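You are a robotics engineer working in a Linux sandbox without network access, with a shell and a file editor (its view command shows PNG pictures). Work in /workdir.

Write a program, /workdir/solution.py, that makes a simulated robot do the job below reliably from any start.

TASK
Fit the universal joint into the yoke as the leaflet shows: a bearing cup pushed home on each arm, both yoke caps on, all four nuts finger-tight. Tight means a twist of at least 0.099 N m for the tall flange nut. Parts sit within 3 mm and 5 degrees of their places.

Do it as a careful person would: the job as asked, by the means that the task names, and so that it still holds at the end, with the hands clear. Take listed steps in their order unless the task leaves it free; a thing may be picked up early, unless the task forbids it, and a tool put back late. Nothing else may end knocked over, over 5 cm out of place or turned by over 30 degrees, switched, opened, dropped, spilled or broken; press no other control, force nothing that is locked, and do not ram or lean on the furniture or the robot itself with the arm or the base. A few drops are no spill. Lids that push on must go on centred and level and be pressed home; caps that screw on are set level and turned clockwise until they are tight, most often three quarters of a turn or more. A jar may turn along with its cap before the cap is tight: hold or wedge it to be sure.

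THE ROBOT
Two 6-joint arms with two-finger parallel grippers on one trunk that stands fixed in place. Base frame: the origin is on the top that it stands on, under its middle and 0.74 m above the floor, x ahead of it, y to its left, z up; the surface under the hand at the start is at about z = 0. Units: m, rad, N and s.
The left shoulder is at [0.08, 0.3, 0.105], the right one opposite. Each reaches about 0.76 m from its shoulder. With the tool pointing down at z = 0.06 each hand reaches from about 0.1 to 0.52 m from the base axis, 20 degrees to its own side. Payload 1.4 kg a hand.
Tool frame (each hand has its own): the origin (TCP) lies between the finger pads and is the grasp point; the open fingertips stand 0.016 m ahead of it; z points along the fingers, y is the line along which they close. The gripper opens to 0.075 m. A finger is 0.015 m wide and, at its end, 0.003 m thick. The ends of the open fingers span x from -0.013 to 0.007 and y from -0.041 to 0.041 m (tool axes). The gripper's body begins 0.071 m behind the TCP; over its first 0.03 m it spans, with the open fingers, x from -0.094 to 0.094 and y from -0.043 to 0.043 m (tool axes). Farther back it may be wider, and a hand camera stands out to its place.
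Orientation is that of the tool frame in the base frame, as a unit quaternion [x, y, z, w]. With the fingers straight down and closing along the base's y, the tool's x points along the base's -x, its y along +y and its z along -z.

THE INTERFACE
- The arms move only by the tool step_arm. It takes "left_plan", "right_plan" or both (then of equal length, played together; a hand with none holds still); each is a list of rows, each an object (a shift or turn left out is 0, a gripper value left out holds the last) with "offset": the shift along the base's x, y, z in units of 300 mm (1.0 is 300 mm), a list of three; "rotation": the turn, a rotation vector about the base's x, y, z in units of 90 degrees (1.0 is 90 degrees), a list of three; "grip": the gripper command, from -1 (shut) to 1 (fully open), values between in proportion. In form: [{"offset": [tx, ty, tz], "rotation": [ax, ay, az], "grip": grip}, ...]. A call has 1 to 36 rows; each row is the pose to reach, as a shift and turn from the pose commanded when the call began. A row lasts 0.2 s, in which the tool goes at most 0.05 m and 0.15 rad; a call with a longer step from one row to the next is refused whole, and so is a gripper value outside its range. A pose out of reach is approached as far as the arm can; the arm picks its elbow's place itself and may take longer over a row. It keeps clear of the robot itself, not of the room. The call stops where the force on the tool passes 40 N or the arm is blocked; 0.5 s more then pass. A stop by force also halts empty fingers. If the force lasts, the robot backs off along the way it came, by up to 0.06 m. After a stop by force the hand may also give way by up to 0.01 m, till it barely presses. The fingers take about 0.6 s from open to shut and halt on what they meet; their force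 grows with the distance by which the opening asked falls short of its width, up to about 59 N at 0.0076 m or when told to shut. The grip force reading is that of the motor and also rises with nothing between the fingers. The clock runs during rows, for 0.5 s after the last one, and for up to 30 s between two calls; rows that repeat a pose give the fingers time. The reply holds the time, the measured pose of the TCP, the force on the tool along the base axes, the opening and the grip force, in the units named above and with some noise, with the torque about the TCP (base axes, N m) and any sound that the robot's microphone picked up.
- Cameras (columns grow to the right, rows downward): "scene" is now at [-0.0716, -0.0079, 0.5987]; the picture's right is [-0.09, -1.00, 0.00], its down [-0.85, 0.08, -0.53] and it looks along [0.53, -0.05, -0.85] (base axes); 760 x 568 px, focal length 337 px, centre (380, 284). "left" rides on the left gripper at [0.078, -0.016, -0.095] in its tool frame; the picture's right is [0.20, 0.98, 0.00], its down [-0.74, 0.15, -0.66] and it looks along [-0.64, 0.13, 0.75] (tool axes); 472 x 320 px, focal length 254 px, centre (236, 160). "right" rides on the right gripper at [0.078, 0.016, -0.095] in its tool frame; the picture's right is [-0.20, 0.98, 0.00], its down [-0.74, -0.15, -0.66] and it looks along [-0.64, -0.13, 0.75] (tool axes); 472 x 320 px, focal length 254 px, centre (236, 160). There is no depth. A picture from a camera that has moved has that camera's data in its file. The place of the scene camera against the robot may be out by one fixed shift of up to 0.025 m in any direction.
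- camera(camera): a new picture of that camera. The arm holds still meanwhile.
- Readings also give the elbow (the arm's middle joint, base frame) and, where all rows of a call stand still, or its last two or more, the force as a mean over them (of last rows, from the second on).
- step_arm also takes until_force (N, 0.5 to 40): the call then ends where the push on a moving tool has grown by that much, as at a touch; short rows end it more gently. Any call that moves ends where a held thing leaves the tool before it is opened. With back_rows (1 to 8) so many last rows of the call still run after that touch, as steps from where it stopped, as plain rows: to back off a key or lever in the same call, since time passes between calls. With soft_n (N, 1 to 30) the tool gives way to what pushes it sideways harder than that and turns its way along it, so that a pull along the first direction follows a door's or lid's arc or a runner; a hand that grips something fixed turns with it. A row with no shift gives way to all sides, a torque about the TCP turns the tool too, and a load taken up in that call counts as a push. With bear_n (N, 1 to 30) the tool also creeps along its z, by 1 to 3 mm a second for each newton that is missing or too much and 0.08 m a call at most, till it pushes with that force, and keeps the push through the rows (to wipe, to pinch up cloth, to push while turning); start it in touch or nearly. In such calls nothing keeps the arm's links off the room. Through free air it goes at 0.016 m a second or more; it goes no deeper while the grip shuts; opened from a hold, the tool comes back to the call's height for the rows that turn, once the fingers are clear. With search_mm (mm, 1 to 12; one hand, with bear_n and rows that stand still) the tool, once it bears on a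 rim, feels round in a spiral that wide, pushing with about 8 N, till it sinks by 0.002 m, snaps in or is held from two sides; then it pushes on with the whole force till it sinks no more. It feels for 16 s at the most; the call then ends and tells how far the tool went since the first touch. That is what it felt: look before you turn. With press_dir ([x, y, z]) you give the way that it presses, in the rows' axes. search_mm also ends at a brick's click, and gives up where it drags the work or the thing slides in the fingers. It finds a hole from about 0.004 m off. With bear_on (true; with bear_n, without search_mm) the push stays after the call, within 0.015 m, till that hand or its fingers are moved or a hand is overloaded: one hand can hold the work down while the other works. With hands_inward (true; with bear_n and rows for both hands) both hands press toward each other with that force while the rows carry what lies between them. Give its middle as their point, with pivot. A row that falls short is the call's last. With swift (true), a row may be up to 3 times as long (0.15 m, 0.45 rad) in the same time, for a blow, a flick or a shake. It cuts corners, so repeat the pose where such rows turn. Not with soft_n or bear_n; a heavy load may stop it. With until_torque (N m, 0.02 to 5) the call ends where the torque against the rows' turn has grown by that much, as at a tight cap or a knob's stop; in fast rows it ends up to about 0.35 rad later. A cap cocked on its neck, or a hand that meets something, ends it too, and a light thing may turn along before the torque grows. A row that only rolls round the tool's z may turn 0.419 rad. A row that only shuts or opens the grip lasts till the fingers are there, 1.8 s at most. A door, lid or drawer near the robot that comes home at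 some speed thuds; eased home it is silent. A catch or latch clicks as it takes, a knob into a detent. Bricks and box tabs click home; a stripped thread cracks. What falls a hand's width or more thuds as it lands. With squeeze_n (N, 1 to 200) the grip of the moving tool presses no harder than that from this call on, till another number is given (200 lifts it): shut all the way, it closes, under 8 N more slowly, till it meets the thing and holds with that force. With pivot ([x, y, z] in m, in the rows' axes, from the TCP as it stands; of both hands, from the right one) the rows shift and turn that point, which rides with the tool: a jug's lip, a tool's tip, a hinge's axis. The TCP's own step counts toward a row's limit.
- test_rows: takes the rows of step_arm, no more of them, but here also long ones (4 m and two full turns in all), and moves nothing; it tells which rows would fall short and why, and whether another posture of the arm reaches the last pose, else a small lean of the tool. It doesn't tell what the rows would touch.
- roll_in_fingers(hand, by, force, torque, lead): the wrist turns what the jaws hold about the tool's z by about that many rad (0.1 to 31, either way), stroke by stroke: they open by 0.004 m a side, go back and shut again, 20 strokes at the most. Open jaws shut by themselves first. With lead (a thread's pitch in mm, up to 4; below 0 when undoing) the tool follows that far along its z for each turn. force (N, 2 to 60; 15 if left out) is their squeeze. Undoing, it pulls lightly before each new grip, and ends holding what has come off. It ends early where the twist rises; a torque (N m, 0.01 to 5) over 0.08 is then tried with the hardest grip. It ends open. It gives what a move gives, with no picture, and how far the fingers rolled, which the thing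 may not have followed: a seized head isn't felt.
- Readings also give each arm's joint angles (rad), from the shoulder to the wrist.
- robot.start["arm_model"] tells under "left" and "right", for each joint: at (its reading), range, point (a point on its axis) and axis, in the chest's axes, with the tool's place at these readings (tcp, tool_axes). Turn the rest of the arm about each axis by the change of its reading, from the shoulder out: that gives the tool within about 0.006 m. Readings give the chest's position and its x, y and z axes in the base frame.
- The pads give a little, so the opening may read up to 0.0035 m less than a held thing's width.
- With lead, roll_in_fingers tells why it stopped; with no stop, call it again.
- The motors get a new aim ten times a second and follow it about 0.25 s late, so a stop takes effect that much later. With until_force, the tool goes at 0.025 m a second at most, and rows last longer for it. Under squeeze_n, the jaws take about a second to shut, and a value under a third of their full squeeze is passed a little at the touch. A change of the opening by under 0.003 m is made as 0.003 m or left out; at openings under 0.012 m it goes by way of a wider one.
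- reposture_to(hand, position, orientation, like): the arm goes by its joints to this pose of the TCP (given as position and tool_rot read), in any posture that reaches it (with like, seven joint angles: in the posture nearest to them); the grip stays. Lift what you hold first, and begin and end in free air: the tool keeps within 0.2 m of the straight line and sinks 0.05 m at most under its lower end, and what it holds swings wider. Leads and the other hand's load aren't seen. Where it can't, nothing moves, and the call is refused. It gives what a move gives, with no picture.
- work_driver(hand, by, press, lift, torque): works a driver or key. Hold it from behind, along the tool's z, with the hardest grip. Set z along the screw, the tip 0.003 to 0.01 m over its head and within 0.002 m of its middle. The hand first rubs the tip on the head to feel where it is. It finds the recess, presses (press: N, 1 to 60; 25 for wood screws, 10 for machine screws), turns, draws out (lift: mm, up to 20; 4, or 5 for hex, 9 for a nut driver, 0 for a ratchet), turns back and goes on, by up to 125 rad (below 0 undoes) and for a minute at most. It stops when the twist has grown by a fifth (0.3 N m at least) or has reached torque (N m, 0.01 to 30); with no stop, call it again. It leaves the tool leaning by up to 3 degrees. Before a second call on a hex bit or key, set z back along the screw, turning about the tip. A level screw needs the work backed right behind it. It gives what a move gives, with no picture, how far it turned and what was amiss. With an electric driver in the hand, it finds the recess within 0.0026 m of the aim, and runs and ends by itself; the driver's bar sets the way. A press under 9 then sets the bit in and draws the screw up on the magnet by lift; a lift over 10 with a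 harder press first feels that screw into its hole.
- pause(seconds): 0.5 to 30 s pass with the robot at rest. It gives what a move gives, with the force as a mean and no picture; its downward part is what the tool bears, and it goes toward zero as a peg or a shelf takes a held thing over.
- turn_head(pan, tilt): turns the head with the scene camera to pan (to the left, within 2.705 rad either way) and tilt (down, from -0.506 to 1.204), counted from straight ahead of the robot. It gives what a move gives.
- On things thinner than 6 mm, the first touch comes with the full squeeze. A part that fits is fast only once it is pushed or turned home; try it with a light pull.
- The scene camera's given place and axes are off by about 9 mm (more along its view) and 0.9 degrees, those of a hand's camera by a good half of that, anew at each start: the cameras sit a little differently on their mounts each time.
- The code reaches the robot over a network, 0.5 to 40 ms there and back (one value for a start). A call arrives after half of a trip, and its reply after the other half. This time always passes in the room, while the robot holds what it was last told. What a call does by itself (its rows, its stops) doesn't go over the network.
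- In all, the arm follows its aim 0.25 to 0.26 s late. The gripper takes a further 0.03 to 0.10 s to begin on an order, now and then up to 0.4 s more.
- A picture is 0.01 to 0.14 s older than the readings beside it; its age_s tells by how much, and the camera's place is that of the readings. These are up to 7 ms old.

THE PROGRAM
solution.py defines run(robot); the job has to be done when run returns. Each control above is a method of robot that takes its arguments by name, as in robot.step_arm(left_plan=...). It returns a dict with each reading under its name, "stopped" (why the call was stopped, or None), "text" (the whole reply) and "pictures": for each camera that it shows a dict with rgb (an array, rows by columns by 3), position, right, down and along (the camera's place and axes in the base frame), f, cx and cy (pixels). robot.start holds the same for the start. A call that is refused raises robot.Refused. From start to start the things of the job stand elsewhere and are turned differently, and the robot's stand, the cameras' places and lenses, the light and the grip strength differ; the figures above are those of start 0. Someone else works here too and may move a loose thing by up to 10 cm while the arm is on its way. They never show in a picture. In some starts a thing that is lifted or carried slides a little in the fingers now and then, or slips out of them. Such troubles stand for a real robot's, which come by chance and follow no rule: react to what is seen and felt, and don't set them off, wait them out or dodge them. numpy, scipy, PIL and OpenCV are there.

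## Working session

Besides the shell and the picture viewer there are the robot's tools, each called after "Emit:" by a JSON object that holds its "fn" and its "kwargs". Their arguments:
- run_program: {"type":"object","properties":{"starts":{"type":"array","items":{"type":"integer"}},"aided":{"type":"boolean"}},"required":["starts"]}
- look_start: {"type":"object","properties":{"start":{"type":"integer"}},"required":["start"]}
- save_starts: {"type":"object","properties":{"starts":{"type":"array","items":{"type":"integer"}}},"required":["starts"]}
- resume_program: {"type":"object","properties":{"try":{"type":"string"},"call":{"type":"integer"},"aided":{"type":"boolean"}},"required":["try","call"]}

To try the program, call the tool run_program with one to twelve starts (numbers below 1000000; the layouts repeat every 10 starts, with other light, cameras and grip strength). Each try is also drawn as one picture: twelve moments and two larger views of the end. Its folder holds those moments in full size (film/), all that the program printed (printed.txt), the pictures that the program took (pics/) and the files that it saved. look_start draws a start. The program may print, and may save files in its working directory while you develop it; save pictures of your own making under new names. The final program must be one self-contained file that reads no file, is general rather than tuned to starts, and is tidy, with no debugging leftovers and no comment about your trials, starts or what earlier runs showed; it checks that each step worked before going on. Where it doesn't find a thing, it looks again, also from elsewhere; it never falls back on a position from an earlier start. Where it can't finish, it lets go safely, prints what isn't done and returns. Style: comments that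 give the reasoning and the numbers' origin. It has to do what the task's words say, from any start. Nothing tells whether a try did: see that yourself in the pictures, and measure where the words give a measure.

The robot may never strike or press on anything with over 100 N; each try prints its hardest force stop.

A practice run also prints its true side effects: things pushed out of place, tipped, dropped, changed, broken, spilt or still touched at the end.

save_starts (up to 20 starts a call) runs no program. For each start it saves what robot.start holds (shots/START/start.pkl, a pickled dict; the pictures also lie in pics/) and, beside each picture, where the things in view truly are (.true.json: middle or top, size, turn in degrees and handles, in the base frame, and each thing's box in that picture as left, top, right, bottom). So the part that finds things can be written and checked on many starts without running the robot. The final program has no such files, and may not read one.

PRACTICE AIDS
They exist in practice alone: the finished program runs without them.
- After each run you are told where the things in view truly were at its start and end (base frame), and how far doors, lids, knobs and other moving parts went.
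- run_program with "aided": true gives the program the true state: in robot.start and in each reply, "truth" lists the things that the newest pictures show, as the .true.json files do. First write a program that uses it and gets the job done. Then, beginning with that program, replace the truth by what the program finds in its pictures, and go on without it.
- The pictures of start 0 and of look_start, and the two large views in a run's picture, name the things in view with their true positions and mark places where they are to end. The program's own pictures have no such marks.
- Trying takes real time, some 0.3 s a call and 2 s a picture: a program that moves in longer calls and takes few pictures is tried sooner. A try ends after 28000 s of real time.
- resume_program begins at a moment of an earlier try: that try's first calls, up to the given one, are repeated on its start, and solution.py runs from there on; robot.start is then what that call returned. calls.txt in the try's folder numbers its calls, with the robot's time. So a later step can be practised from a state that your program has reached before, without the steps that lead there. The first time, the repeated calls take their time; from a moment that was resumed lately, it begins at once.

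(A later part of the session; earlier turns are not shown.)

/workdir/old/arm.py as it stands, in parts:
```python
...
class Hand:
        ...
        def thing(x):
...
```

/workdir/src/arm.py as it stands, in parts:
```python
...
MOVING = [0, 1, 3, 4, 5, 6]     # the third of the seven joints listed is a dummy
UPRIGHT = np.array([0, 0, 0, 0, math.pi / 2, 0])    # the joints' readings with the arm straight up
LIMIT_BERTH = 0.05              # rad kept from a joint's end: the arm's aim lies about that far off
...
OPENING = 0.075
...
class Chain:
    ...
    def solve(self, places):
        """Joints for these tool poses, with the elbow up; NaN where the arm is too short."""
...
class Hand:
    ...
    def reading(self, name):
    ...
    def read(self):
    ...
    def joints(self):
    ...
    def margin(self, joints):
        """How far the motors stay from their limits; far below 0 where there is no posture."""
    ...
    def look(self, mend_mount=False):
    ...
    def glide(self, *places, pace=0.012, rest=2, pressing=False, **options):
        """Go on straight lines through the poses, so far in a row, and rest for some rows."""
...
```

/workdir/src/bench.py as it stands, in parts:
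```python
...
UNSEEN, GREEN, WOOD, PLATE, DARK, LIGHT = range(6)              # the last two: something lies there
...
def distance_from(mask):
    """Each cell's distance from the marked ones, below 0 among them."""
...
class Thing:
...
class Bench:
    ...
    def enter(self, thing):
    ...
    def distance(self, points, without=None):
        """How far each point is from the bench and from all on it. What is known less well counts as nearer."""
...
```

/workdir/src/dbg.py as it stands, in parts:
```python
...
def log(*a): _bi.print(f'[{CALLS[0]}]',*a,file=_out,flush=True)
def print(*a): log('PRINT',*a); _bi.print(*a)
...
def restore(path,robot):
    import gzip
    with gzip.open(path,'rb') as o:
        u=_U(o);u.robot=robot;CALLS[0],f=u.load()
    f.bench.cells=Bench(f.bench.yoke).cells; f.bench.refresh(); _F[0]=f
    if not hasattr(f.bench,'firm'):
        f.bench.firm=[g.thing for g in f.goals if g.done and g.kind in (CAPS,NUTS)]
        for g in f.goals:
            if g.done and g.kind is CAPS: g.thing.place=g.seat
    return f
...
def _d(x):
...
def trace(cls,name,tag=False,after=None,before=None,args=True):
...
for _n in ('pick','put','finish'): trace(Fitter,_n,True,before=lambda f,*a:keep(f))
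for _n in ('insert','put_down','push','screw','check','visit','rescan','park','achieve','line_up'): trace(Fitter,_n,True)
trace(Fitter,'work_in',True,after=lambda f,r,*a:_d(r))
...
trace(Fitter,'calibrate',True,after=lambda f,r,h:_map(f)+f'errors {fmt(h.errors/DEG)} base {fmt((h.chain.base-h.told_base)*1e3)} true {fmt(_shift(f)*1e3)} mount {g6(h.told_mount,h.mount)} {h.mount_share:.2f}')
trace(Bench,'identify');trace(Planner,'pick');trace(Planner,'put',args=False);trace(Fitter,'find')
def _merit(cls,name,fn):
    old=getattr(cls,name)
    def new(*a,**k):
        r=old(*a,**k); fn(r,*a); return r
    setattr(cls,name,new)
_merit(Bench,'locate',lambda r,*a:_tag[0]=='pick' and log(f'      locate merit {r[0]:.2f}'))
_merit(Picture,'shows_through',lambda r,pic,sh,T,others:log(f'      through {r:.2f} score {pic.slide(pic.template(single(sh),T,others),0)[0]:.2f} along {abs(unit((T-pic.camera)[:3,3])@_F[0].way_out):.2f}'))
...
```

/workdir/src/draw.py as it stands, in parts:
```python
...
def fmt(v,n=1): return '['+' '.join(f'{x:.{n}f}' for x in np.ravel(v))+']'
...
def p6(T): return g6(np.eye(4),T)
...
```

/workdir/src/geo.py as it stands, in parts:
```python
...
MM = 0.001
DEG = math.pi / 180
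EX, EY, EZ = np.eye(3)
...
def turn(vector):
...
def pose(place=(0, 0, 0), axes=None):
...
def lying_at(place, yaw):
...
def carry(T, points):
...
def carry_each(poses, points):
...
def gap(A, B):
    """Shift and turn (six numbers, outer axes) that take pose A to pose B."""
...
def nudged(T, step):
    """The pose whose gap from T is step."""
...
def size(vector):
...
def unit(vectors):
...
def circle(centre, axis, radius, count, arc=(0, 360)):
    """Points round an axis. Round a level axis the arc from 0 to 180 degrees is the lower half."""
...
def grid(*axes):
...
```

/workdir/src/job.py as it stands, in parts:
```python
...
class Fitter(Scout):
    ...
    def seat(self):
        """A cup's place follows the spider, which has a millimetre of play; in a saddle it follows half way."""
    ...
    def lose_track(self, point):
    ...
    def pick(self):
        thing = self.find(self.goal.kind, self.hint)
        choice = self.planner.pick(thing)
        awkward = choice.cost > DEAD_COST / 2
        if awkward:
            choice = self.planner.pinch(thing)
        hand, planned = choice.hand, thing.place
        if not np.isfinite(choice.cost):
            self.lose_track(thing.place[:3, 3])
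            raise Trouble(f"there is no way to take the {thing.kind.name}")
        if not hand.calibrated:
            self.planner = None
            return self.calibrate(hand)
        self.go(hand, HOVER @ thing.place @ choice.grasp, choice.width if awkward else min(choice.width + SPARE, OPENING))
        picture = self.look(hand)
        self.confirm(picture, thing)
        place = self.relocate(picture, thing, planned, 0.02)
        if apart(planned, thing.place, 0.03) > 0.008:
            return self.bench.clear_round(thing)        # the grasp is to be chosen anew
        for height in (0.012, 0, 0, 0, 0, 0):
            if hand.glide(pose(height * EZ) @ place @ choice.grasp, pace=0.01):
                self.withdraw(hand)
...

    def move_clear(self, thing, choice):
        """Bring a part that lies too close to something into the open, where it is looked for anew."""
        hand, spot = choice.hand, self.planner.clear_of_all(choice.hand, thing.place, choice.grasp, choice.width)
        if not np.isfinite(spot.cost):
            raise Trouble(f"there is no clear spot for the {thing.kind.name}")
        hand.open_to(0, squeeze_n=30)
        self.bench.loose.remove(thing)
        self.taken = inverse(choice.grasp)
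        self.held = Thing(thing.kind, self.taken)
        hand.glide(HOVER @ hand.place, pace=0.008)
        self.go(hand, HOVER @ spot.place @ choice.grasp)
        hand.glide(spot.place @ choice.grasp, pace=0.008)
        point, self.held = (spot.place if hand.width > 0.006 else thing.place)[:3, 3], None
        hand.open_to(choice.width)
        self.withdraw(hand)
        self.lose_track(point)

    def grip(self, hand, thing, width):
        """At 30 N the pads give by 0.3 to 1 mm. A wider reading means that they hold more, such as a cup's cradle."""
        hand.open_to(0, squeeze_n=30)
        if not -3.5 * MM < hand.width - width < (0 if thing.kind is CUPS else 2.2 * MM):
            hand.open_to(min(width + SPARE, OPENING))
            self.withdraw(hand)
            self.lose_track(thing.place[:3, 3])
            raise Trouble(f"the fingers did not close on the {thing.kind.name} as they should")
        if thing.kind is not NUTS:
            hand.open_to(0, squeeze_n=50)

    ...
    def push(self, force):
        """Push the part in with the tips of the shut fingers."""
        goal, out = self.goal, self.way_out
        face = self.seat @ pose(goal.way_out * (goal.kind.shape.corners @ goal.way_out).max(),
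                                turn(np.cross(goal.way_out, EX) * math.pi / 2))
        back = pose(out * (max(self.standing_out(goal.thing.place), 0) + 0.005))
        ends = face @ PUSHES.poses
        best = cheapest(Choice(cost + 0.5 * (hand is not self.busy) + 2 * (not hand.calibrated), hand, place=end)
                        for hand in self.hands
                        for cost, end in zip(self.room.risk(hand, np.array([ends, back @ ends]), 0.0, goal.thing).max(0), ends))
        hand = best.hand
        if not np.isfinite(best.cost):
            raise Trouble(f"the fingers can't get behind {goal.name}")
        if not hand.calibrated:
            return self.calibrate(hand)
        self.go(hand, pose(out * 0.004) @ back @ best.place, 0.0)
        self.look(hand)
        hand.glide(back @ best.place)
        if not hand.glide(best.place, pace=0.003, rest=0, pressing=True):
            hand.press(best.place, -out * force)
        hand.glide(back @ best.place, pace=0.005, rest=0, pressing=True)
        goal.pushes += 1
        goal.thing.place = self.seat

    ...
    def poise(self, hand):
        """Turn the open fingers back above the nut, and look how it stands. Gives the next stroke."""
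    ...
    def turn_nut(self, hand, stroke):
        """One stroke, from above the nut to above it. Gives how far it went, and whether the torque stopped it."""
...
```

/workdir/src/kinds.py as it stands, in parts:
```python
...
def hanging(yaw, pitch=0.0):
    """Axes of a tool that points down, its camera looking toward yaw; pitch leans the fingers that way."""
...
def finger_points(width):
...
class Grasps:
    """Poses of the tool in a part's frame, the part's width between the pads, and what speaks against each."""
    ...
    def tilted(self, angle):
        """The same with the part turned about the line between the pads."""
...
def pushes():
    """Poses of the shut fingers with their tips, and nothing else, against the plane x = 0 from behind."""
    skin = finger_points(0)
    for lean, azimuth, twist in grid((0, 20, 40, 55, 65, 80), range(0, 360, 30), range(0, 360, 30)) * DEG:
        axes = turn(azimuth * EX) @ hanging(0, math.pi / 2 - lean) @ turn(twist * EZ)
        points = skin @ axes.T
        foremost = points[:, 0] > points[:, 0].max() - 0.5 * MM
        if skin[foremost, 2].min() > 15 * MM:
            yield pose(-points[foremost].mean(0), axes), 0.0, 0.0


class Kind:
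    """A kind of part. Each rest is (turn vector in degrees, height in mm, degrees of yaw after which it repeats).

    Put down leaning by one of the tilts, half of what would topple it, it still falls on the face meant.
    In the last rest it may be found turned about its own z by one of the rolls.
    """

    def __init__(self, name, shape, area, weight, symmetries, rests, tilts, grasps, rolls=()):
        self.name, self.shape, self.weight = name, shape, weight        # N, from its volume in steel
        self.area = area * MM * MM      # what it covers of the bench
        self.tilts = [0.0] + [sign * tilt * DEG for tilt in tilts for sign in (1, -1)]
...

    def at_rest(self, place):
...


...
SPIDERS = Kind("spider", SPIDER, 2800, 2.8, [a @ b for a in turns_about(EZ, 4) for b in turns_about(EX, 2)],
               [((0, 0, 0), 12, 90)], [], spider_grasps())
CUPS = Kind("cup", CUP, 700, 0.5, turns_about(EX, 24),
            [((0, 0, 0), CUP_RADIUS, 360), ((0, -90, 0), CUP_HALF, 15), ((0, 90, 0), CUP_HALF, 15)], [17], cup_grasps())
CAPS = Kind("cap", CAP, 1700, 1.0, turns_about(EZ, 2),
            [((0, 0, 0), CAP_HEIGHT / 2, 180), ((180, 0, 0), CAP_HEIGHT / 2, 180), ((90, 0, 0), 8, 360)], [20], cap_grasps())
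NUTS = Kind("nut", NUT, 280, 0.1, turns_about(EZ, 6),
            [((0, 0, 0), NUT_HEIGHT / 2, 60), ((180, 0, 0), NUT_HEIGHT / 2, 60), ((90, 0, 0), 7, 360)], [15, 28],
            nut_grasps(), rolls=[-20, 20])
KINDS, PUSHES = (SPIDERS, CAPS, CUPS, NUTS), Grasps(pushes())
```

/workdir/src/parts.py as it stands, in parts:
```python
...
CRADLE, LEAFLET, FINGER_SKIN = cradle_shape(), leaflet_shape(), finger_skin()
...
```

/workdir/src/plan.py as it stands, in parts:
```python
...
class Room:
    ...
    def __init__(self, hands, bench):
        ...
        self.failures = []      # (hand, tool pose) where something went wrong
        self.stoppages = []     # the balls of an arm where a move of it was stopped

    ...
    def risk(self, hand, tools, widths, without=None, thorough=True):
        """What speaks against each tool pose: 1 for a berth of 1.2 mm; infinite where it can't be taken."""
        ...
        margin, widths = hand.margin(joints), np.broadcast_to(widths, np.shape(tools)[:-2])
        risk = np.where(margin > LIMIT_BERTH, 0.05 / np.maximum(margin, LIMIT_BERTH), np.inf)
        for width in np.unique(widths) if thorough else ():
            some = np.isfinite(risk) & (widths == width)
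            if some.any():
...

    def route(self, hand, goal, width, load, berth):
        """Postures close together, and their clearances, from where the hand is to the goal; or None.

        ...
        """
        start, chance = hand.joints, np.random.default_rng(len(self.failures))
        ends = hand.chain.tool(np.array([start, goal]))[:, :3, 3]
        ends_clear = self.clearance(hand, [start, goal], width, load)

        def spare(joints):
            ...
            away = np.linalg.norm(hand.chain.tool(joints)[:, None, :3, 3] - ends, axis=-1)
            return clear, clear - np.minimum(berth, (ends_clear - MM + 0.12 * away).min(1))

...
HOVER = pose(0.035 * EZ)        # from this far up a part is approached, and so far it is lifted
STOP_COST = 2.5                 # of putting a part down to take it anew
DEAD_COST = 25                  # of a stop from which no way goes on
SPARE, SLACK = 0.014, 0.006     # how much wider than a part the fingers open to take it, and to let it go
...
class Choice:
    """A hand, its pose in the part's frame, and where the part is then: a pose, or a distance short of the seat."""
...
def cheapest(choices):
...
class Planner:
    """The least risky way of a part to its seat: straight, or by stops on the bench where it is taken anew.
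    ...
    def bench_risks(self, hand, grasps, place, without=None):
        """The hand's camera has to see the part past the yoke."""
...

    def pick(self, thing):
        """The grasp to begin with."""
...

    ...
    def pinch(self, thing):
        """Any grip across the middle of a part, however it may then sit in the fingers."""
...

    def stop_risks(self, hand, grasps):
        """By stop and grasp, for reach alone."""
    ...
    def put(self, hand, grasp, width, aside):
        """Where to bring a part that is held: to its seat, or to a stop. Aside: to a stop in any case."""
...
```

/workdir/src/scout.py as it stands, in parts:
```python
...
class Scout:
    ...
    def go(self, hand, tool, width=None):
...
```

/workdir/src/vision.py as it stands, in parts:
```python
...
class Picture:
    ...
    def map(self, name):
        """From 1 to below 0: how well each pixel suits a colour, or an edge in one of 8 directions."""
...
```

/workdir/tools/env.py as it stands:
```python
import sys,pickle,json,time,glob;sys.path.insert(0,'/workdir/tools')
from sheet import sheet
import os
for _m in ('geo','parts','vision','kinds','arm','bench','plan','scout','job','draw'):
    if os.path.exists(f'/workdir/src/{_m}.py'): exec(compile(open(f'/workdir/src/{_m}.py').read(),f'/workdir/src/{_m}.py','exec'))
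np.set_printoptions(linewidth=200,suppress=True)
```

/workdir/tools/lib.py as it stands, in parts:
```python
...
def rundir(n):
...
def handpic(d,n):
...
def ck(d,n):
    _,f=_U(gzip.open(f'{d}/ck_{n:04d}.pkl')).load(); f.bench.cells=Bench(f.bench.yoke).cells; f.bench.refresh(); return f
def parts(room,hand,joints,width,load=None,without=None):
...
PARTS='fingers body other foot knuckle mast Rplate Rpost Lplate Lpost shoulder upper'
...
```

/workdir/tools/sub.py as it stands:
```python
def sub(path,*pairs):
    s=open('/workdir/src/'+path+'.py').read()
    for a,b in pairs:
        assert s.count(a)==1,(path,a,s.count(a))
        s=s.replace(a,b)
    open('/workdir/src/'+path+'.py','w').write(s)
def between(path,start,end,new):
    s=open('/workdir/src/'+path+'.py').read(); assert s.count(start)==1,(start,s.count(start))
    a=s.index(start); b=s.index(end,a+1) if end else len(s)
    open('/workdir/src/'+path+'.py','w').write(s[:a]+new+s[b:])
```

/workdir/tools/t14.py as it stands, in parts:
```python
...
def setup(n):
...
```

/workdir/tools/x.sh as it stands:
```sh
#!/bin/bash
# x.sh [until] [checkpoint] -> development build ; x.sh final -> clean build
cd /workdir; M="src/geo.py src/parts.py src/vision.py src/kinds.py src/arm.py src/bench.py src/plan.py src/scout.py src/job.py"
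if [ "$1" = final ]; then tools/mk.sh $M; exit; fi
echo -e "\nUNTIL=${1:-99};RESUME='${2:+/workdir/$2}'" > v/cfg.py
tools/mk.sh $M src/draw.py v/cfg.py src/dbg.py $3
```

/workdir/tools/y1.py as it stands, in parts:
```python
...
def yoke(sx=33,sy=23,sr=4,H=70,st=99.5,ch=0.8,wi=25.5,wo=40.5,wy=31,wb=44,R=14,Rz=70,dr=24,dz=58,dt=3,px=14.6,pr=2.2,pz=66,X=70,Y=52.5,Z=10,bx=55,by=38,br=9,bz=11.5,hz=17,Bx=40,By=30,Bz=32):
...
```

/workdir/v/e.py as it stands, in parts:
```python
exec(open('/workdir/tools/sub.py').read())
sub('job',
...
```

```bash
cd /workdir && cat > v/ed.py <<'E'
exec(open('/workdir/tools/sub.py').read())
between('plan','    def pick(self, thing):','    def stop_risks(self','''    def pick(self, thing, place=None):
        """The grasp to begin with, for a part where it lies or at another place."""
        def best(hand):
            costs = risks[hand] + self.ahead[hand][:, None] + 0.4 * (not hand.calibrated)
            g, s = np.unravel_index(costs.argmin(), costs.shape)
            return Choice(costs[g, s], hand, self.kind.symmetries[s] @ grasps.poses[g], grasps.widths[g])

        grasps, place = self.kind.grasps, thing.place if place is None else place
        risks = {hand: self.bench_risks(hand, grasps, place, thing) for hand in self.room.hands}
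        if cheapest(map(best, self.room.hands)).cost > STOP_COST + 2:
            self.consider_stops()
        return cheapest(map(best, self.room.hands))

    def shove(self, thing, best):
        """A push along the bench after which a part is easier to take, if there is one that beats the best grasp."""
        room, corners, middle = self.room, carry(thing.place, self.kind.shape.corners), thing.place[:3, 3]
        ground, skins, lanes = corners[:, 2].min(), carry_each(SHOVES, finger_points(0)), []
        for way in circle((0, 0, 0), EZ, SHOVE, 24, arc=(-7.5, 352.5)):
            swept = np.maximum(corners, (-9, -9, ground + 0.005)) + np.linspace(0.2, 1, 6)[:, None, None] * way
            if room.bench.distance(swept.reshape(-1, 3), thing).min() > MM:
                lanes.append((STOP_COST + self.pick(thing, pose(way) @ thing.place).cost, way))
        for afterwards, way in sorted(lanes, key=lambda lane: lane[0]):
            if afterwards + 1 > best.cost:
                break
            # The tips start 4 mm up, and the foremost point of the fingers 6 mm behind the part.
            ahead = np.where(skins[..., 2] < corners[:, 2].max() - ground, skins @ unit(way), 0).max(1)
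            back = ahead[ahead < 0.016, None] + 0.006 - ((corners - middle) @ unit(way)).min()
            tools = SHOVES[ahead < 0.016]
            tools[:, :3, 3] += np.r_[middle[:2], ground + 0.004] - back * unit(way)
            for hand in room.hands:
                risks = room.risk(hand, tools, 0.0) + 50 * (back[:, 0] - back.min()) + 0.4 * (not hand.calibrated)
                some = np.argsort(risks)[:60]
                later = room.risk(hand, np.array([HOVER, pose(way / 2), pose(way)])[:, None] @ tools[some], 0.0, thing).max(0)
                best = cheapest([best] + [Choice(afterwards + cost, hand, place=tool, short=way)
                                          for cost, tool in zip((risks[some] + later) / 2, tools[some])])
        return best

    def consider_stops(self):
        """Clear spots near the yoke, with each rest and yaw; then the cost to come, over up to three stops."""
        if self.stops is not None:
            return
        bench, grasps = self.room.bench, self.kind.grasps
        spots = bench.cells[::12, ::12][(distance_from(bench.labels != GREEN) > self.kind.shape.reach + 0.022)[::12, ::12]]
        spots = spots[np.argsort(np.linalg.norm(spots - bench.yoke[:3, 3], axis=1))][:36] * [1, 1, 0]
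        self.stops = [(rest, np.array([lying_at(spot, yaw) for spot in spots for yaw in np.arange(0, period, 30 * DEG)]))
                      for rest, period in self.kind.rests if len(spots)]
        if not self.stops:
            return
        tables = {hand: [self.stop_risks(hand, grasps.tilted(tilt)) + 4 * abs(tilt) for tilt in self.kind.tilts]
                  for hand in self.room.hands}
        for _ in range(3):
            self.onward = np.min([(tables[hand][0] + self.ahead[hand]).min(1) for hand in tables], axis=0) + STOP_COST
            self.ahead = {hand: np.minimum(self.direct[hand], (np.min(tables[hand], 0) + self.onward[:, None]).min(0))
                          for hand in tables}

''')
sub('plan',('''DEAD_COST = 25 ''','''SHOVE = 0.06                    # how far a part is pushed along the bench when it lies too close to something
DEAD_COST = 25 '''))
sub('kinds',('''class Kind:''','''def shoves():
    """Poses of the shut fingers with their tips over the origin and their lowest point on the plane z = 0."""
    for yaw, pitch, lean in grid(range(0, 360, 15), range(-40, 61, 10), range(-45, 46, 15)) * DEG:
        tool = pose(axes=hanging(yaw, pitch) @ turn(lean * EX)) @ pose(-FINGER_SKIN[0] * EZ)
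        yield pose(-carry(tool, finger_points(0))[:, 2].min() * EZ) @ tool


class Kind:'''),
('KINDS, PUSHES = (SPIDERS, CAPS, CUPS, NUTS), Grasps(pushes())','KINDS, PUSHES, SHOVES = (SPIDERS, CAPS, CUPS, NUTS), np.array(list(pushes())), np.array(list(shoves()))'),
('''yield pose(-points[foremost].mean(0), axes), 0.0, 0.0''','''yield pose(-points[foremost].mean(0), axes)'''))
between('job','    def move_clear(self','    def grip(self, hand','''    def shove(self, thing, choice):
        """Push a part into the open, slowly so that it does not roll on; there it is looked for anew."""
        hand = choice.hand
        self.go(hand, HOVER @ choice.place, 0.0)
        self.look(hand)
        self.bench.loose.remove(thing)
        if not hand.glide(choice.place, pace=0.008):
            hand.glide(pose(choice.short) @ choice.place, pace=0.004, pressing=True)
            hand.glide(pose(0.9 * choice.short) @ choice.place, pressing=True, rest=0)
        hand.glide(HOVER @ hand.place, pressing=True)
        self.lose_track(thing.place[:3, 3] + choice.short)

''')
sub('job',
('''        awkward = choice.cost > DEAD_COST / 2
        if awkward:
            choice = self.planner.pinch(thing)
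''','''        if choice.cost > 2 * STOP_COST + 2:
            choice = self.planner.shove(thing, choice)
'''),
('''        self.go(hand, HOVER @ thing.place @ choice.grasp, choice.width if awkward else min(''','''        if choice.grasp is None:
            return self.shove(thing, choice)
        self.go(hand, HOVER @ thing.place @ choice.grasp, min('''),
('''        if awkward:
            return self.move_clear(thing, choice)
''',''),
('PUSHES.poses','PUSHES'))
sub('dbg',("for _n in ('insert',","for _n in ('shove','insert',"),("trace(Planner,'pick');","trace(Planner,'shove');"),
("trace(Fitter,'find')","trace(Fitter,'find')\n_pp=Planner.pick\ndef _pp2(s,t,place=None):\n    r=_pp(s,t,place)\n    if place is None and t in s.room.bench.loose: log('   pick',_d(t),'->',_d(r))\n    return r\nPlanner.pick=_pp2"),
("    if not hasattr(f.bench,'firm'):","    f.__dict__.setdefault('blanks',[]); f.room.__dict__.setdefault('stoppages',[])\n    if not hasattr(f.bench,'firm'):"))
E
python3 v/ed.py; sed -i "s/f.bench.refresh(); return f/f.bench.refresh(); f.__dict__.setdefault('blanks',[]); f.room.__dict__.setdefault('stoppages',[]); return f/" tools/lib.py
cat > tools/t52.py <<'E'
import sys;A=sys.argv[1:];sys.argv=['x','[]']
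exec(open('/workdir/tools/lib.py').read());exec(open('/workdir/tools/t14.py').read())
for n,gi,p in ((0,7,(154,-135)),(3,6,(20,165))):
    f=setup(n);b=f.bench;g=f.goal=f.goals[gi]
    for gg in f.goals[:gi]: gg.thing=Thing(gg.kind,gg.seat); b.fitted.append(gg.thing)
    P=Planner(f.room,g,f.seat)
    th=min(b.loose,key=lambda t:size(t.place[:2,3]*1e3-p)); t=time.time()
    c=P.pick(th); print(n,p6(th.place),'pick',c.cost)
    c=P.shove(th,c); print('shove',c.cost,c.hand and c.hand.side,c.short,time.time()-t)
    if np.isfinite(c.cost):
        q=c.hand.chain.solve(c.place); print(p6(c.place),fmt(q/DEG,0)); print(PARTS); print(parts(f.room,c.hand,q,0).round())
E
python3 tools/t52.py; grep -n "> pick t\|> achieve" runs/035_start10/log.txt | tail -22;  grep -n "> pick t\|> achieve" runs/035_start13/log.txt | tail -22
```

```text
0 [154.2 -135.0 7.0 -42.5 -100.2 100.2] pick inf
shove 5.354710492008803 right [-0.04242641  0.04242641  0.        ] 1.7048523426055908
[171.0 -159.0 19.8 -118.9 91.2 43.3] [25 -26 152 46 -39 -77]
fingers body other foot knuckle mast Rplate Rpost Lplate Lpost shoulder upper
[[  3.   8. 413. 157. 158. 171.  40.  64. 340. 400.  46.  61.]]
3 [20.4 164.9 10.0 -0.0 -0.0 -102.0] pick inf
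shove 3.8559193116214017 right [-0.05795555 -0.01552914  0.        ] 5.763084173202515
[59.8 166.2 20.6 -138.6 86.4 73.4] [76 36 89 36 -45 -32]
fingers body other foot knuckle mast Rplate Rpost Lplate Lpost shoulder upper
[[  4.  22.  89.  68.  87. 108. 216. 246.   4.  50. 267. 212.]]
698:[265] > pick t=479.3 real=481
871:[325] > achieve the cup of the first saddle t=585.9 real=597
884:[327] > achieve the cup of the second saddle t=588.3 real=601
897:[329] > achieve the cup of the first free arm t=591.2 real=604
910:[331] > achieve the first cap t=595.1 real=608
911:[331] > pick t=595.1 real=609
1049:[378] > achieve the second cap t=668.7 real=700
1050:[378] > pick t=668.7 real=701
1226:[440] > achieve the first nut t=781.1 real=864
1227:[440] > pick t=781.1 real=864
1454:[589] > achieve the second nut t=1017.8 real=1173
1455:[589] > pick t=1017.8 real=1173
1647:[716] > achieve the third nut t=1247.7 real=1472
1648:[716] > pick t=1247.7 real=1472
1663:[722] > pick t=1268.9 real=1512
1676:[725] > pick t=1297.4 real=1541
1929:[877] > achieve the fourth nut t=1560.3 real=1871
1930:[877] > pick t=1560.3 real=1872
1961:[888] > pick t=1621.0 real=1953
2006:[904] > pick t=1678.7 real=2030
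2062:[925] > pick t=1765.1 real=2160
2093:[935] > pick t=1823.2 real=2237
1833:[607] > achieve the cup of the first saddle t=1174.7 real=1505
1846:[609] > achieve the cup of the second saddle t=1178.2 real=1510
1859:[611] > achieve the cup of the first free arm t=1180.5 real=1514
1872:[613] > achieve the first cap t=1182.7 real=1517
1873:[613] > pick t=1182.7 real=1517
2070:[680] > achieve the second cap t=1292.9 real=1702
2071:[680] > pick t=1292.9 real=1702
2084:[686] > pick t=1321.2 real=1732
2089:[687] > pick t=1322.5 real=1734
2094:[688] > pick t=1324.6 real=1736
2099:[689] > pick t=1326.6 real=1739
2104:[690] > pick t=1328.9 real=1743
2109:[691] > pick t=1331.0 real=1746
2114:[692] > pick t=1333.0 real=1749
2119:[693] > pick t=1334.9 real=1751
2124:[694] > pick t=1336.8 real=1754
2129:[695] > pick t=1338.9 real=1757
2134:[696] > pick t=1340.9 real=1760
2139:[697] > pick t=1342.9 real=1763
2144:[698] > pick t=1344.9 real=1767
2149:[699] > pick t=1347.0 real=1769
2154:[700] > pick t=1349.0 real=1772
```

```bash
cd /workdir && cat > v/ed.py <<'E'
exec(open('/workdir/tools/sub.py').read())
sub('plan',('''                lanes.append((STOP_COST + self.pick(thing, pose(way) @ thing.place).cost, way))''',
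'''                nearer = unit(way) @ unit(self.seat[:3, 3] - middle)
                lanes.append((STOP_COST + self.pick(thing, pose(way) @ thing.place).cost - 0.5 * nearer, way))'''),
('''risks = room.risk(hand, tools, 0.0) + 50 * (back[:, 0] - back.min()) + 0.4 * (not hand.calibrated)''',
'''risks = room.risk(hand, tools, 0.0) + 50 * (back[:, 0] - back.min()) + 1 + tools[:, 2, 2] + 0.4 * (not hand.calibrated)'''),
('afterwards + 1 > best.cost','afterwards + 0.3 > best.cost'))
E
python3 v/ed.py; python3 tools/t52.py
cat > tools/fake.py <<'E'
# smoke test: an ideal robot with stale pictures
exec(open('/workdir/tools/lib.py').read())
def fake(f,d,n):
    sh=handpic(d,n).meta['shot']
    class F:
        Refused=KeyError
        def camera(s,camera): return dict(pictures={camera:sh})
        def step_arm(s,**k):
            out=dict(stopped=None,text='')
            for h in f.hands:
                rows=k.get(h.side+'_plan')
                if rows:
                    T0=h.read; last=T0; mx=np.zeros(2)
                    for r in rows:
                        T=nudged(T0,np.r_[np.array(r['offset'])*0.3,np.array(r['rotation'])*math.pi/2]); g=gap(last,T); mx=np.maximum(mx,[size(g[:3]),size(g[3:])]); last=T
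                    q=h.chain.solve(T); ja=np.array(h.reading('joint angles')); ja[MOVING]=q*h.chain.signs+UPRIGHT
                    w=max((r['grip']+1)/2*OPENING,s.stop)
                    out.update({h.side+'_position':T[:3,3]-h.chain.base+h.told_base,h.side+'_tool_rot':Rotation.from_matrix(T[:3,:3]).as_quat(),h.side+'_joint angles':ja,h.side+'_grip_width':w})
                    print('   rows',len(rows),mx.round(3),{a:b for a,b in k.items() if 'plan' not in a},p6(h.place))
            return out
    f.link.robot=F(); f.link.robot.stop=0; return f.link.robot
E
cat > tools/t55.py <<'E'
exec(open('/workdir/tools/fake.py').read())
d=rundir('35_16'); f=ck(d,688); r=fake(f,d,691); r.stop=0.0122
h=f.busy; s=f.poise(h); print(f.turn_nut(h,s)); s=f.poise(h)
f=ck(d,90); r=fake(f,d,91); r.stop=0.0265; f.planner=Planner(f.room,f.goal,f.seat); f.look=lambda h,old=f.look:(lambda p:(setattr(p,'tied',True),p)[1])(old(h))
try: f.put()
except Trouble as t: print(t)
d=rundir('35_13'); f=ck(d,686); r=fake(f,d,686 if os.path.exists(d+'/p0686.pkl') else 683); f.planner=Planner(f.room,f.goal,f.seat); f.pick()
E
ls runs/035_start13/p068*; python3 tools/t55.py
```

```text
0 [154.2 -135.0 7.0 -42.5 -100.2 100.2] pick inf
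shove 5.633498903929611 right [-0.04242641  0.04242641  0.        ] 2.8917903900146484
[168.0 -154.7 20.2 -68.6 -160.4 -27.1] [23 -28 154 43 -15 71]
fingers body other foot knuckle mast Rplate Rpost Lplate Lpost shoulder upper
[[  3.   8. 371. 117. 113. 124.  35.  65. 301. 359.  46.  61.]]
3 [20.4 164.9 10.0 -0.0 -0.0 -102.0] pick inf
shove 3.83409400085841 left [ 0.05795555 -0.01552914  0.        ] 7.330799102783203
[-6.8 169.3 21.9 -173.3 -22.8 -30.5] [-132 2 134 61 -11 31]
fingers body other foot knuckle mast Rplate Rpost Lplate Lpost shoulder upper
[[  4.   9. 415.  55.  61.  60. 301. 346.  37.  49.  31.  35.]]
runs/035_start13/p0680.pkl
runs/035_start13/p0682.pkl
   rows 11 [0.001 0.295] {'swift': True} [191.1 -239.6 126.3 -108.2 -143.4 -0.8]
   rows 6 [0.005 0.   ] {} [191.5 -238.8 127.7 -113.2 140.0 -0.0]
   rows 1 [0. 0.] {'squeeze_n': 30} [191.5 -238.8 113.7 -113.2 140.0 -0.0]
   rows 12 [0.001 0.262] {'until_torque': 0.15, 'swift': True} [191.5 -238.8 113.7 -113.2 140.0 -0.0]
   rows 1 [0. 0.] {} [191.5 -238.8 112.3 124.0 130.5 0.0]
   rows 2 [0.014 0.   ] {} [191.5 -238.8 112.3 124.0 130.5 0.0]
(np.float64(2.410458899233838), False)
   rows 13 [0.001 0.328] {'swift': True} [191.5 -238.8 126.3 124.0 130.5 0.0]
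   rows 23 [0.006 0.092] {} [272.6 -375.2 66.8 -1.5 139.7 1.0]
   rows 3 [0.004 0.001] {} [214.3 -276.6 78.5 -104.2 104.0 37.9]
   rows 3 [0.002 0.   ] {} [214.4 -272.4 79.1 -104.3 104.0 37.9]
   rows 3 [0.002 0.   ] {} [214.4 -270.4 79.1 -104.3 104.0 37.9]
   rows 21 [0.002 0.   ] {} [214.4 -268.4 79.1 -104.3 104.0 37.9]
   rows 21 [0.002 0.   ] {} [214.3 -261.9 79.1 -104.3 104.0 37.9]
   rows 6 [0.    0.001] {} [214.3 -255.4 79.1 -104.3 104.0 37.9]
   rows 1 [0. 0.] {} [214.3 -255.9 78.8 -104.5 104.1 37.8]
   rows 4 [0.009 0.   ] {} [214.4 -255.9 78.8 -104.5 104.1 37.8]Traceback (most recent call last):
  File "/workdir/tools/t55.py", line 7, in <module>
    d=rundir('35_13'); f=ck(d,686); r=fake(f,d,686 if os.path.exists(d+'/p0686.pkl') else 683); f.planner=Planner(f.room,f.goal,f.seat); f.pick()
                                      ~~~~^^^^^^^^^^^^^^^^^^^^^^^^^^^^^^^^^^^^^^^^^^^^^^^^^^^^
  File "<string>", line 4, in fake
  File "<string>", line 8, in handpic
FileNotFoundError: [Errno 2] No such file or directory: '/workdir/runs/035_start13/p0683.pkl'
```

```bash
cd /workdir && sed -i 's/else 683/else 682/' tools/t55.py && python3 tools/t55.py | tail -12; tools/x.sh && python3 -m pyflakes solution.py 2>&1 | grep -v "undefined name '_\|redefinition" | head
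```

```text
   rows 2 [0.014 0.   ] {} [191.5 -238.8 112.3 124.0 130.5 0.0]
(np.float64(2.410458899233838), False)
   rows 13 [0.001 0.328] {'swift': True} [191.5 -238.8 126.3 124.0 130.5 0.0]
   rows 23 [0.006 0.092] {} [272.6 -375.2 66.8 -1.5 139.7 1.0]
   rows 3 [0.004 0.001] {} [214.3 -276.6 78.5 -104.2 104.0 37.9]
   rows 3 [0.002 0.   ] {} [214.4 -272.4 79.1 -104.3 104.0 37.9]
   rows 3 [0.002 0.   ] {} [214.4 -270.4 79.1 -104.3 104.0 37.9]
   rows 21 [0.002 0.   ] {} [214.4 -268.4 79.1 -104.3 104.0 37.9]
   rows 21 [0.002 0.   ] {} [214.3 -261.9 79.1 -104.3 104.0 37.9]
   rows 6 [0.    0.001] {} [214.3 -255.4 79.1 -104.3 104.0 37.9]
   rows 1 [0. 0.] {} [214.3 -255.9 78.8 -104.5 104.1 37.8]
   rows 4 [0.009 0.   ] {} [214.4 -255.9 78.8 -104.5 104.1 37.8]
python3.13: No module named pyflakes
Traceback (most recent call last):
  File "/workdir/tools/t55.py", line 7, in <module>
    d=rundir('35_13'); f=ck(d,686); r=fake(f,d,686 if os.path.exists(d+'/p0686.pkl') else 682); f.planner=Planner(f.room,f.goal,f.seat); f.pick()
                                                                                                                                         ~~~~~~^^
  File "/workdir/src/job.py", line 198, in pick
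    return self.shove(thing, choice)
           ~~~~~~~~~~^^^^^^^^^^^^^^^
  File "/workdir/src/job.py", line 222, in shove
    self.go(hand, HOVER @ choice.place, 0.0)
    ~~~~~~~^^^^^^^^^^^^^^^^^^^^^^^^^^^^^^^^^
  File "/workdir/src/scout.py", line 84, in go
    self.room.travel(hand, joints, width, self.load())
    ~~~~~~~~~~~~~~~~^^^^^^^^^^^^^^^^^^^^^^^^^^^^^^^^^^
  File "/workdir/src/plan.py", line 151, in travel
    joints, clear = self.way(hand, goal, hand.width, None)
                    ~~~~~~~~^^^^^^^^^^^^^^^^^^^^^^^^^^^^^^
  File "/workdir/src/plan.py", line 127, in way
    raise Trouble("there is no clear way")
Trouble: there is no clear way
```

```bash
cd /workdir && cat > v/ed.py <<'E'
exec(open('/workdir/tools/sub.py').read())
sub('plan',('(ends_clear - MM + 0.12 * away)','(ends_clear - MM + 7 * min(berth, 0.016) * away)'))
E
python3 v/ed.py; cat > tools/t55.py <<'E'
exec(open('/workdir/tools/fake.py').read())
d=rundir('35_13')
for n in (686,680):
  f=ck(d,n); r=fake(f,d,682); f.planner=Planner(f.room,f.goal,f.seat); print(PARTS); h=f.busy; print(parts(f.room,h,h.joints,h.width).round(),h.width)
  if n==680: f.bench.enter(ck(d,686).bench.loose[-1])
  try: f.pick()
  except Trouble as t: print(t)
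E
python3 tools/t55.py
```

```text
fingers body other foot knuckle mast Rplate Rpost Lplate Lpost shoulder upper
[[ 24.  32. 280.  24.  11. -10. 184. 220.  10.  55.  40.   9.]] 0.0298
there is no clear way
fingers body other foot knuckle mast Rplate Rpost Lplate Lpost shoulder upper
[[ 39. 123. 378. 239. 241. 250. 109.  61. 410. 454.  46.  55.]] 0.075
   rows 18 [0.022 0.11 ] {} [248.9 -220.9 142.5 -76.3 133.5 19.9]
   rows 1 [0. 0.] {} [321.4 255.8 296.8 -7.5 150.9 -12.4]
there is no clear way
```

```bash
cd /workdir && cat > tools/t55.py <<'E'
exec(open('/workdir/tools/fake.py').read())
d=rundir('35_13')
f=ck(d,680); r=fake(f,d,682); P=Planner(f.room,f.goal,f.seat); print(PARTS); th=ck(d,686).bench.loose[-1]; f.bench.enter(th); print(p6(th.place))
c=P.pick(th); print(c.cost); c=P.shove(th,c); h=c.hand; print(c.cost,h.side,c.short,p6(c.place))
for z in (0,0.035,0.055,0.085,0.125):
    q=h.chain.solve(pose(z*EZ)@c.place); print(z,fmt(q/DEG,0),h.margin(q).round(2),parts(f.room,h,q,0).round())
print(fmt(h.joints/DEG,0), fmt(h.chain.limits/DEG,0))
goal=h.chain.solve(HOVER@c.place)
for q in np.linspace(h.joints,goal,12): print(fmt(q/DEG,0),parts(f.room,h,q,0).round())
for berth in (0.016,0.008,0.004):
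    t=time.time(); w=f.room.route(h,goal,0,None,berth); print(berth,w and (len(w[0]),w[1].min()),time.time()-t)
E
python3 tools/t55.py
```

```text
fingers body other foot knuckle mast Rplate Rpost Lplate Lpost shoulder upper
[53.6 173.3 9.5 0.0 0.0 77.6]
inf
3.8228898475060817 left [ 0.05196152 -0.03        0.        ] [21.6 188.6 21.4 177.3 -0.0 31.3]
0 [-138 -4 140 59 -13 40] 0.48 [[  4.  18. 463.  74.  77.  94. 317. 380.  26.  53.  39.  44.]]
0.035 [-138 -8 134 69 -13 40] 0.31 [[ 27.  16. 456.  90.  82.  90. 322. 381.  27.  63.  41.  49.]]
0.055 [-138 -10 131 74 -13 40] 0.22 [[ 45.  16. 454. 101.  89.  89. 327. 382.  32.  67.  45.  52.]]
0.085 [-138 -11 125 81 -13 40] 0.09 [[ 73.  14. 451. 114. 103.  87. 336. 385.  46.  78.  58.  58.]]
0.125 [-138 -12 117 91 -13 40] -0.07 [[109.  10. 450. 133. 124.  83. 351. 393.  73.  88.  69.  66.]]
[-10 -9 73 86 2 -16] [-173 -88 20 -88 -88 -118 148 118 175 88 88 118]
[-10 -9 73 86 2 -16] [[ 44.   7. 529. 347. 326. 266. 490. 517. 267. 216. 205. 101.]]
[-22 -9 79 84 0 -11] [[ 25.   6. 505. 321. 300. 263. 468. 497. 244. 197. 185.  93.]]
[-34 -9 84 83 -1 -6] [[ 43.   9. 453. 297. 276. 244. 427. 455. 223. 178. 165.  85.]]
[-45 -9 90 81 -2 -1] [[ 68.   9. 394. 259. 249. 227. 378. 398. 202. 160. 147.  76.]]
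[-57 -8 96 79 -4 4] [[ 90.  12. 345. 211. 203. 188. 319. 339. 179. 143. 130.  68.]]
[-69 -8 101 78 -5 9] [[108.  16. 307. 163. 156. 138. 272. 296. 150. 128. 114.  61.]]
[-80 -8 107 76 -6 14] [[125.  20. 280. 122. 100.  73. 246. 277. 123. 114. 100.  54.]]
[-92 -8 112 75 -8 19] [[103.  24. 276.  87.  56.  21. 229. 256.  98. 101.  87.  50.]]
[-103 -8 118 73 -9 25] [[ 72.  23. 301.  68.  36. -19. 230. 261.  76.  91.  77.  47.]]
[-115 -8 123 72 -10 30] [[ 51.  23. 347.  54.  25. -27. 255. 290.  56.  83.  69.  46.]]
[-127 -8 129 70 -12 35] [[ 36.  24. 403.  68.  56.  40. 295. 335.  40.  76.  61.  46.]]
[-138 -8 134 69 -13 40] [[ 27.  16. 456.  90.  82.  90. 322. 381.  27.  63.  41.  49.]]
0.016 None 0.9401171207427979
0.008 None 7.854109525680542
0.004 None 7.670704126358032
```

```bash
cd /workdir && cat > v/ed.py <<'E'
exec(open('/workdir/tools/sub.py').read())
sub('plan',('''0.05 / np.maximum(margin, LIMIT_BERTH), np.inf)
''','''0.05 / np.maximum(margin, LIMIT_BERTH), np.inf)
        risk += 4 * (joints[..., 0] * np.sign(hand.chain.base[1]) < -105 * DEG)     # the way there leads past the mast
'''),
('''        start, chance = hand.joints, np.random.default_rng(len(self.failures))
''','''        start, chance = hand.joints, self.chance
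'''),
('''        self.stoppages = [] ''','''        self.chance = np.random.default_rng(0)
        self.stoppages = [] '''))
sub('dbg',("f.room.__dict__.setdefault('stoppages',[])","f.room.__dict__.setdefault('stoppages',[]); f.room.__dict__.setdefault('chance',np.random.default_rng(0))"))
E
python3 v/ed.py; sed -i "s/f.room.__dict__.setdefault('stoppages',\[\])/&; f.room.__dict__.setdefault('chance',np.random.default_rng(0))/" tools/lib.py; python3 tools/t55.py; python3 tools/t52.py
```

```text
fingers body other foot knuckle mast Rplate Rpost Lplate Lpost shoulder upper
[53.6 173.3 9.5 0.0 0.0 77.6]
inf
3.928816204905275 right [ 0.05196152 -0.03        0.        ] [19.8 185.1 21.5 -45.6 155.8 28.0]
0 [97 33 87 38 12 62] 0.9 [[  4.  43.  41.  57.  63.  18. 265. 245.  16.  31. 327. 202.]]
0.035 [97 31 82 45 12 62] 0.77 [[ 30.  77.  38.  74.  67.  26. 272. 246.  29.  43. 338. 199.]]
0.055 [97 30 78 49 12 62] 0.7 [[ 47.  91.  39.  86.  73.  31. 274. 247.  33.  53. 341. 197.]]
0.085 [97 30 72 56 12 62] 0.58 [[ 74.  91.  37. 106.  87.  37. 277. 247.  46.  72. 344. 193.]]
0.125 [97 31 61 66 12 62] 0.41 [[111.  91.  38. 137. 112.  44. 279. 248.  74.  82. 352. 187.]]
[12 -33 125 68 -21 -44] [-148 -88 20 -88 -88 -118 173 118 175 88 88 118]
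[12 -33 125 68 -21 -44] [[ 29. 123. 378. 273. 268. 255. 110.  61. 423. 464.  46.  55.]]
[20 -27 121 66 -18 -34] [[ 38. 129. 349. 264. 261. 264. 123.  71. 409. 447.  55.  60.]]
[27 -21 117 64 -15 -24] [[ 41. 133. 317. 251. 248. 254. 131.  84. 388. 423.  67.  68.]]
[35 -16 113 62 -12 -15] [[ 44. 137. 282. 235. 232. 236. 135. 100. 363. 394.  82.  81.]]
[43 -10 109 60 -9 -5] [[ 62. 139. 232. 214. 211. 215. 137. 121. 329. 360. 102.  98.]]
[51 -4 105 57 -6 4] [[ 91. 140. 180. 189. 176. 178. 144. 146. 288. 320. 126. 120.]]
[58 2 101 55 -3 14] [[114. 128. 130. 152. 135. 134. 157. 175. 240. 275. 154. 146.]]
[66 8 98 53 -0 24] [[104. 107.  92. 114.  92.  87. 177. 208. 186. 226. 187. 175.]]
[74 14 94 51 3 33] [[ 91.  93.  63.  80.  52.  42. 204. 237. 130. 173. 223. 195.]]
[82 19 90 49 6 43] [[ 76.  88.  46.  59.  28.  14. 236. 240.  74. 120. 261. 196.]]
[89 25 86 47 9 52] [[ 41. 101.  50.  61.  38.  35. 273. 243.  27.  71. 302. 198.]]
[97 31 82 45 12 62] [[ 30.  77.  38.  74.  67.  26. 272. 246.  29.  43. 338. 199.]]
0.016 None 7.983964204788208
0.008 (80, np.float64(0.009470140067619537)) 0.4100782871246338
0.004 (76, np.float64(0.0063556818532479395)) 0.14563298225402832
0 [154.2 -135.0 7.0 -42.5 -100.2 100.2] pick inf
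shove 5.633498903929611 right [-0.04242641  0.04242641  0.        ] 2.516639471054077
[168.0 -154.7 20.2 -68.6 -160.4 -27.1] [23 -28 154 43 -15 71]
fingers body other foot knuckle mast Rplate Rpost Lplate Lpost shoulder upper
[[  3.   8. 371. 117. 113. 124.  35.  65. 301. 359.  46.  61.]]
3 [20.4 164.9 10.0 -0.0 -0.0 -102.0] pick inf
shove 3.9234395799481048 right [ 0.05795555 -0.01552914  0.        ] 7.864706039428711
[-9.8 166.5 22.0 -24.6 158.5 24.6] [98 30 91 41 17 78]
fingers body other foot knuckle mast Rplate Rpost Lplate Lpost shoulder upper
[[  4.  35.  55.  42.  46.  13. 264. 243.  28.  55. 314. 202.]]
```

```bash
cd /workdir && tools/x.sh && python3 -c "import ast;ast.parse(open('solution.py').read())"
```

```text
(no output)
```

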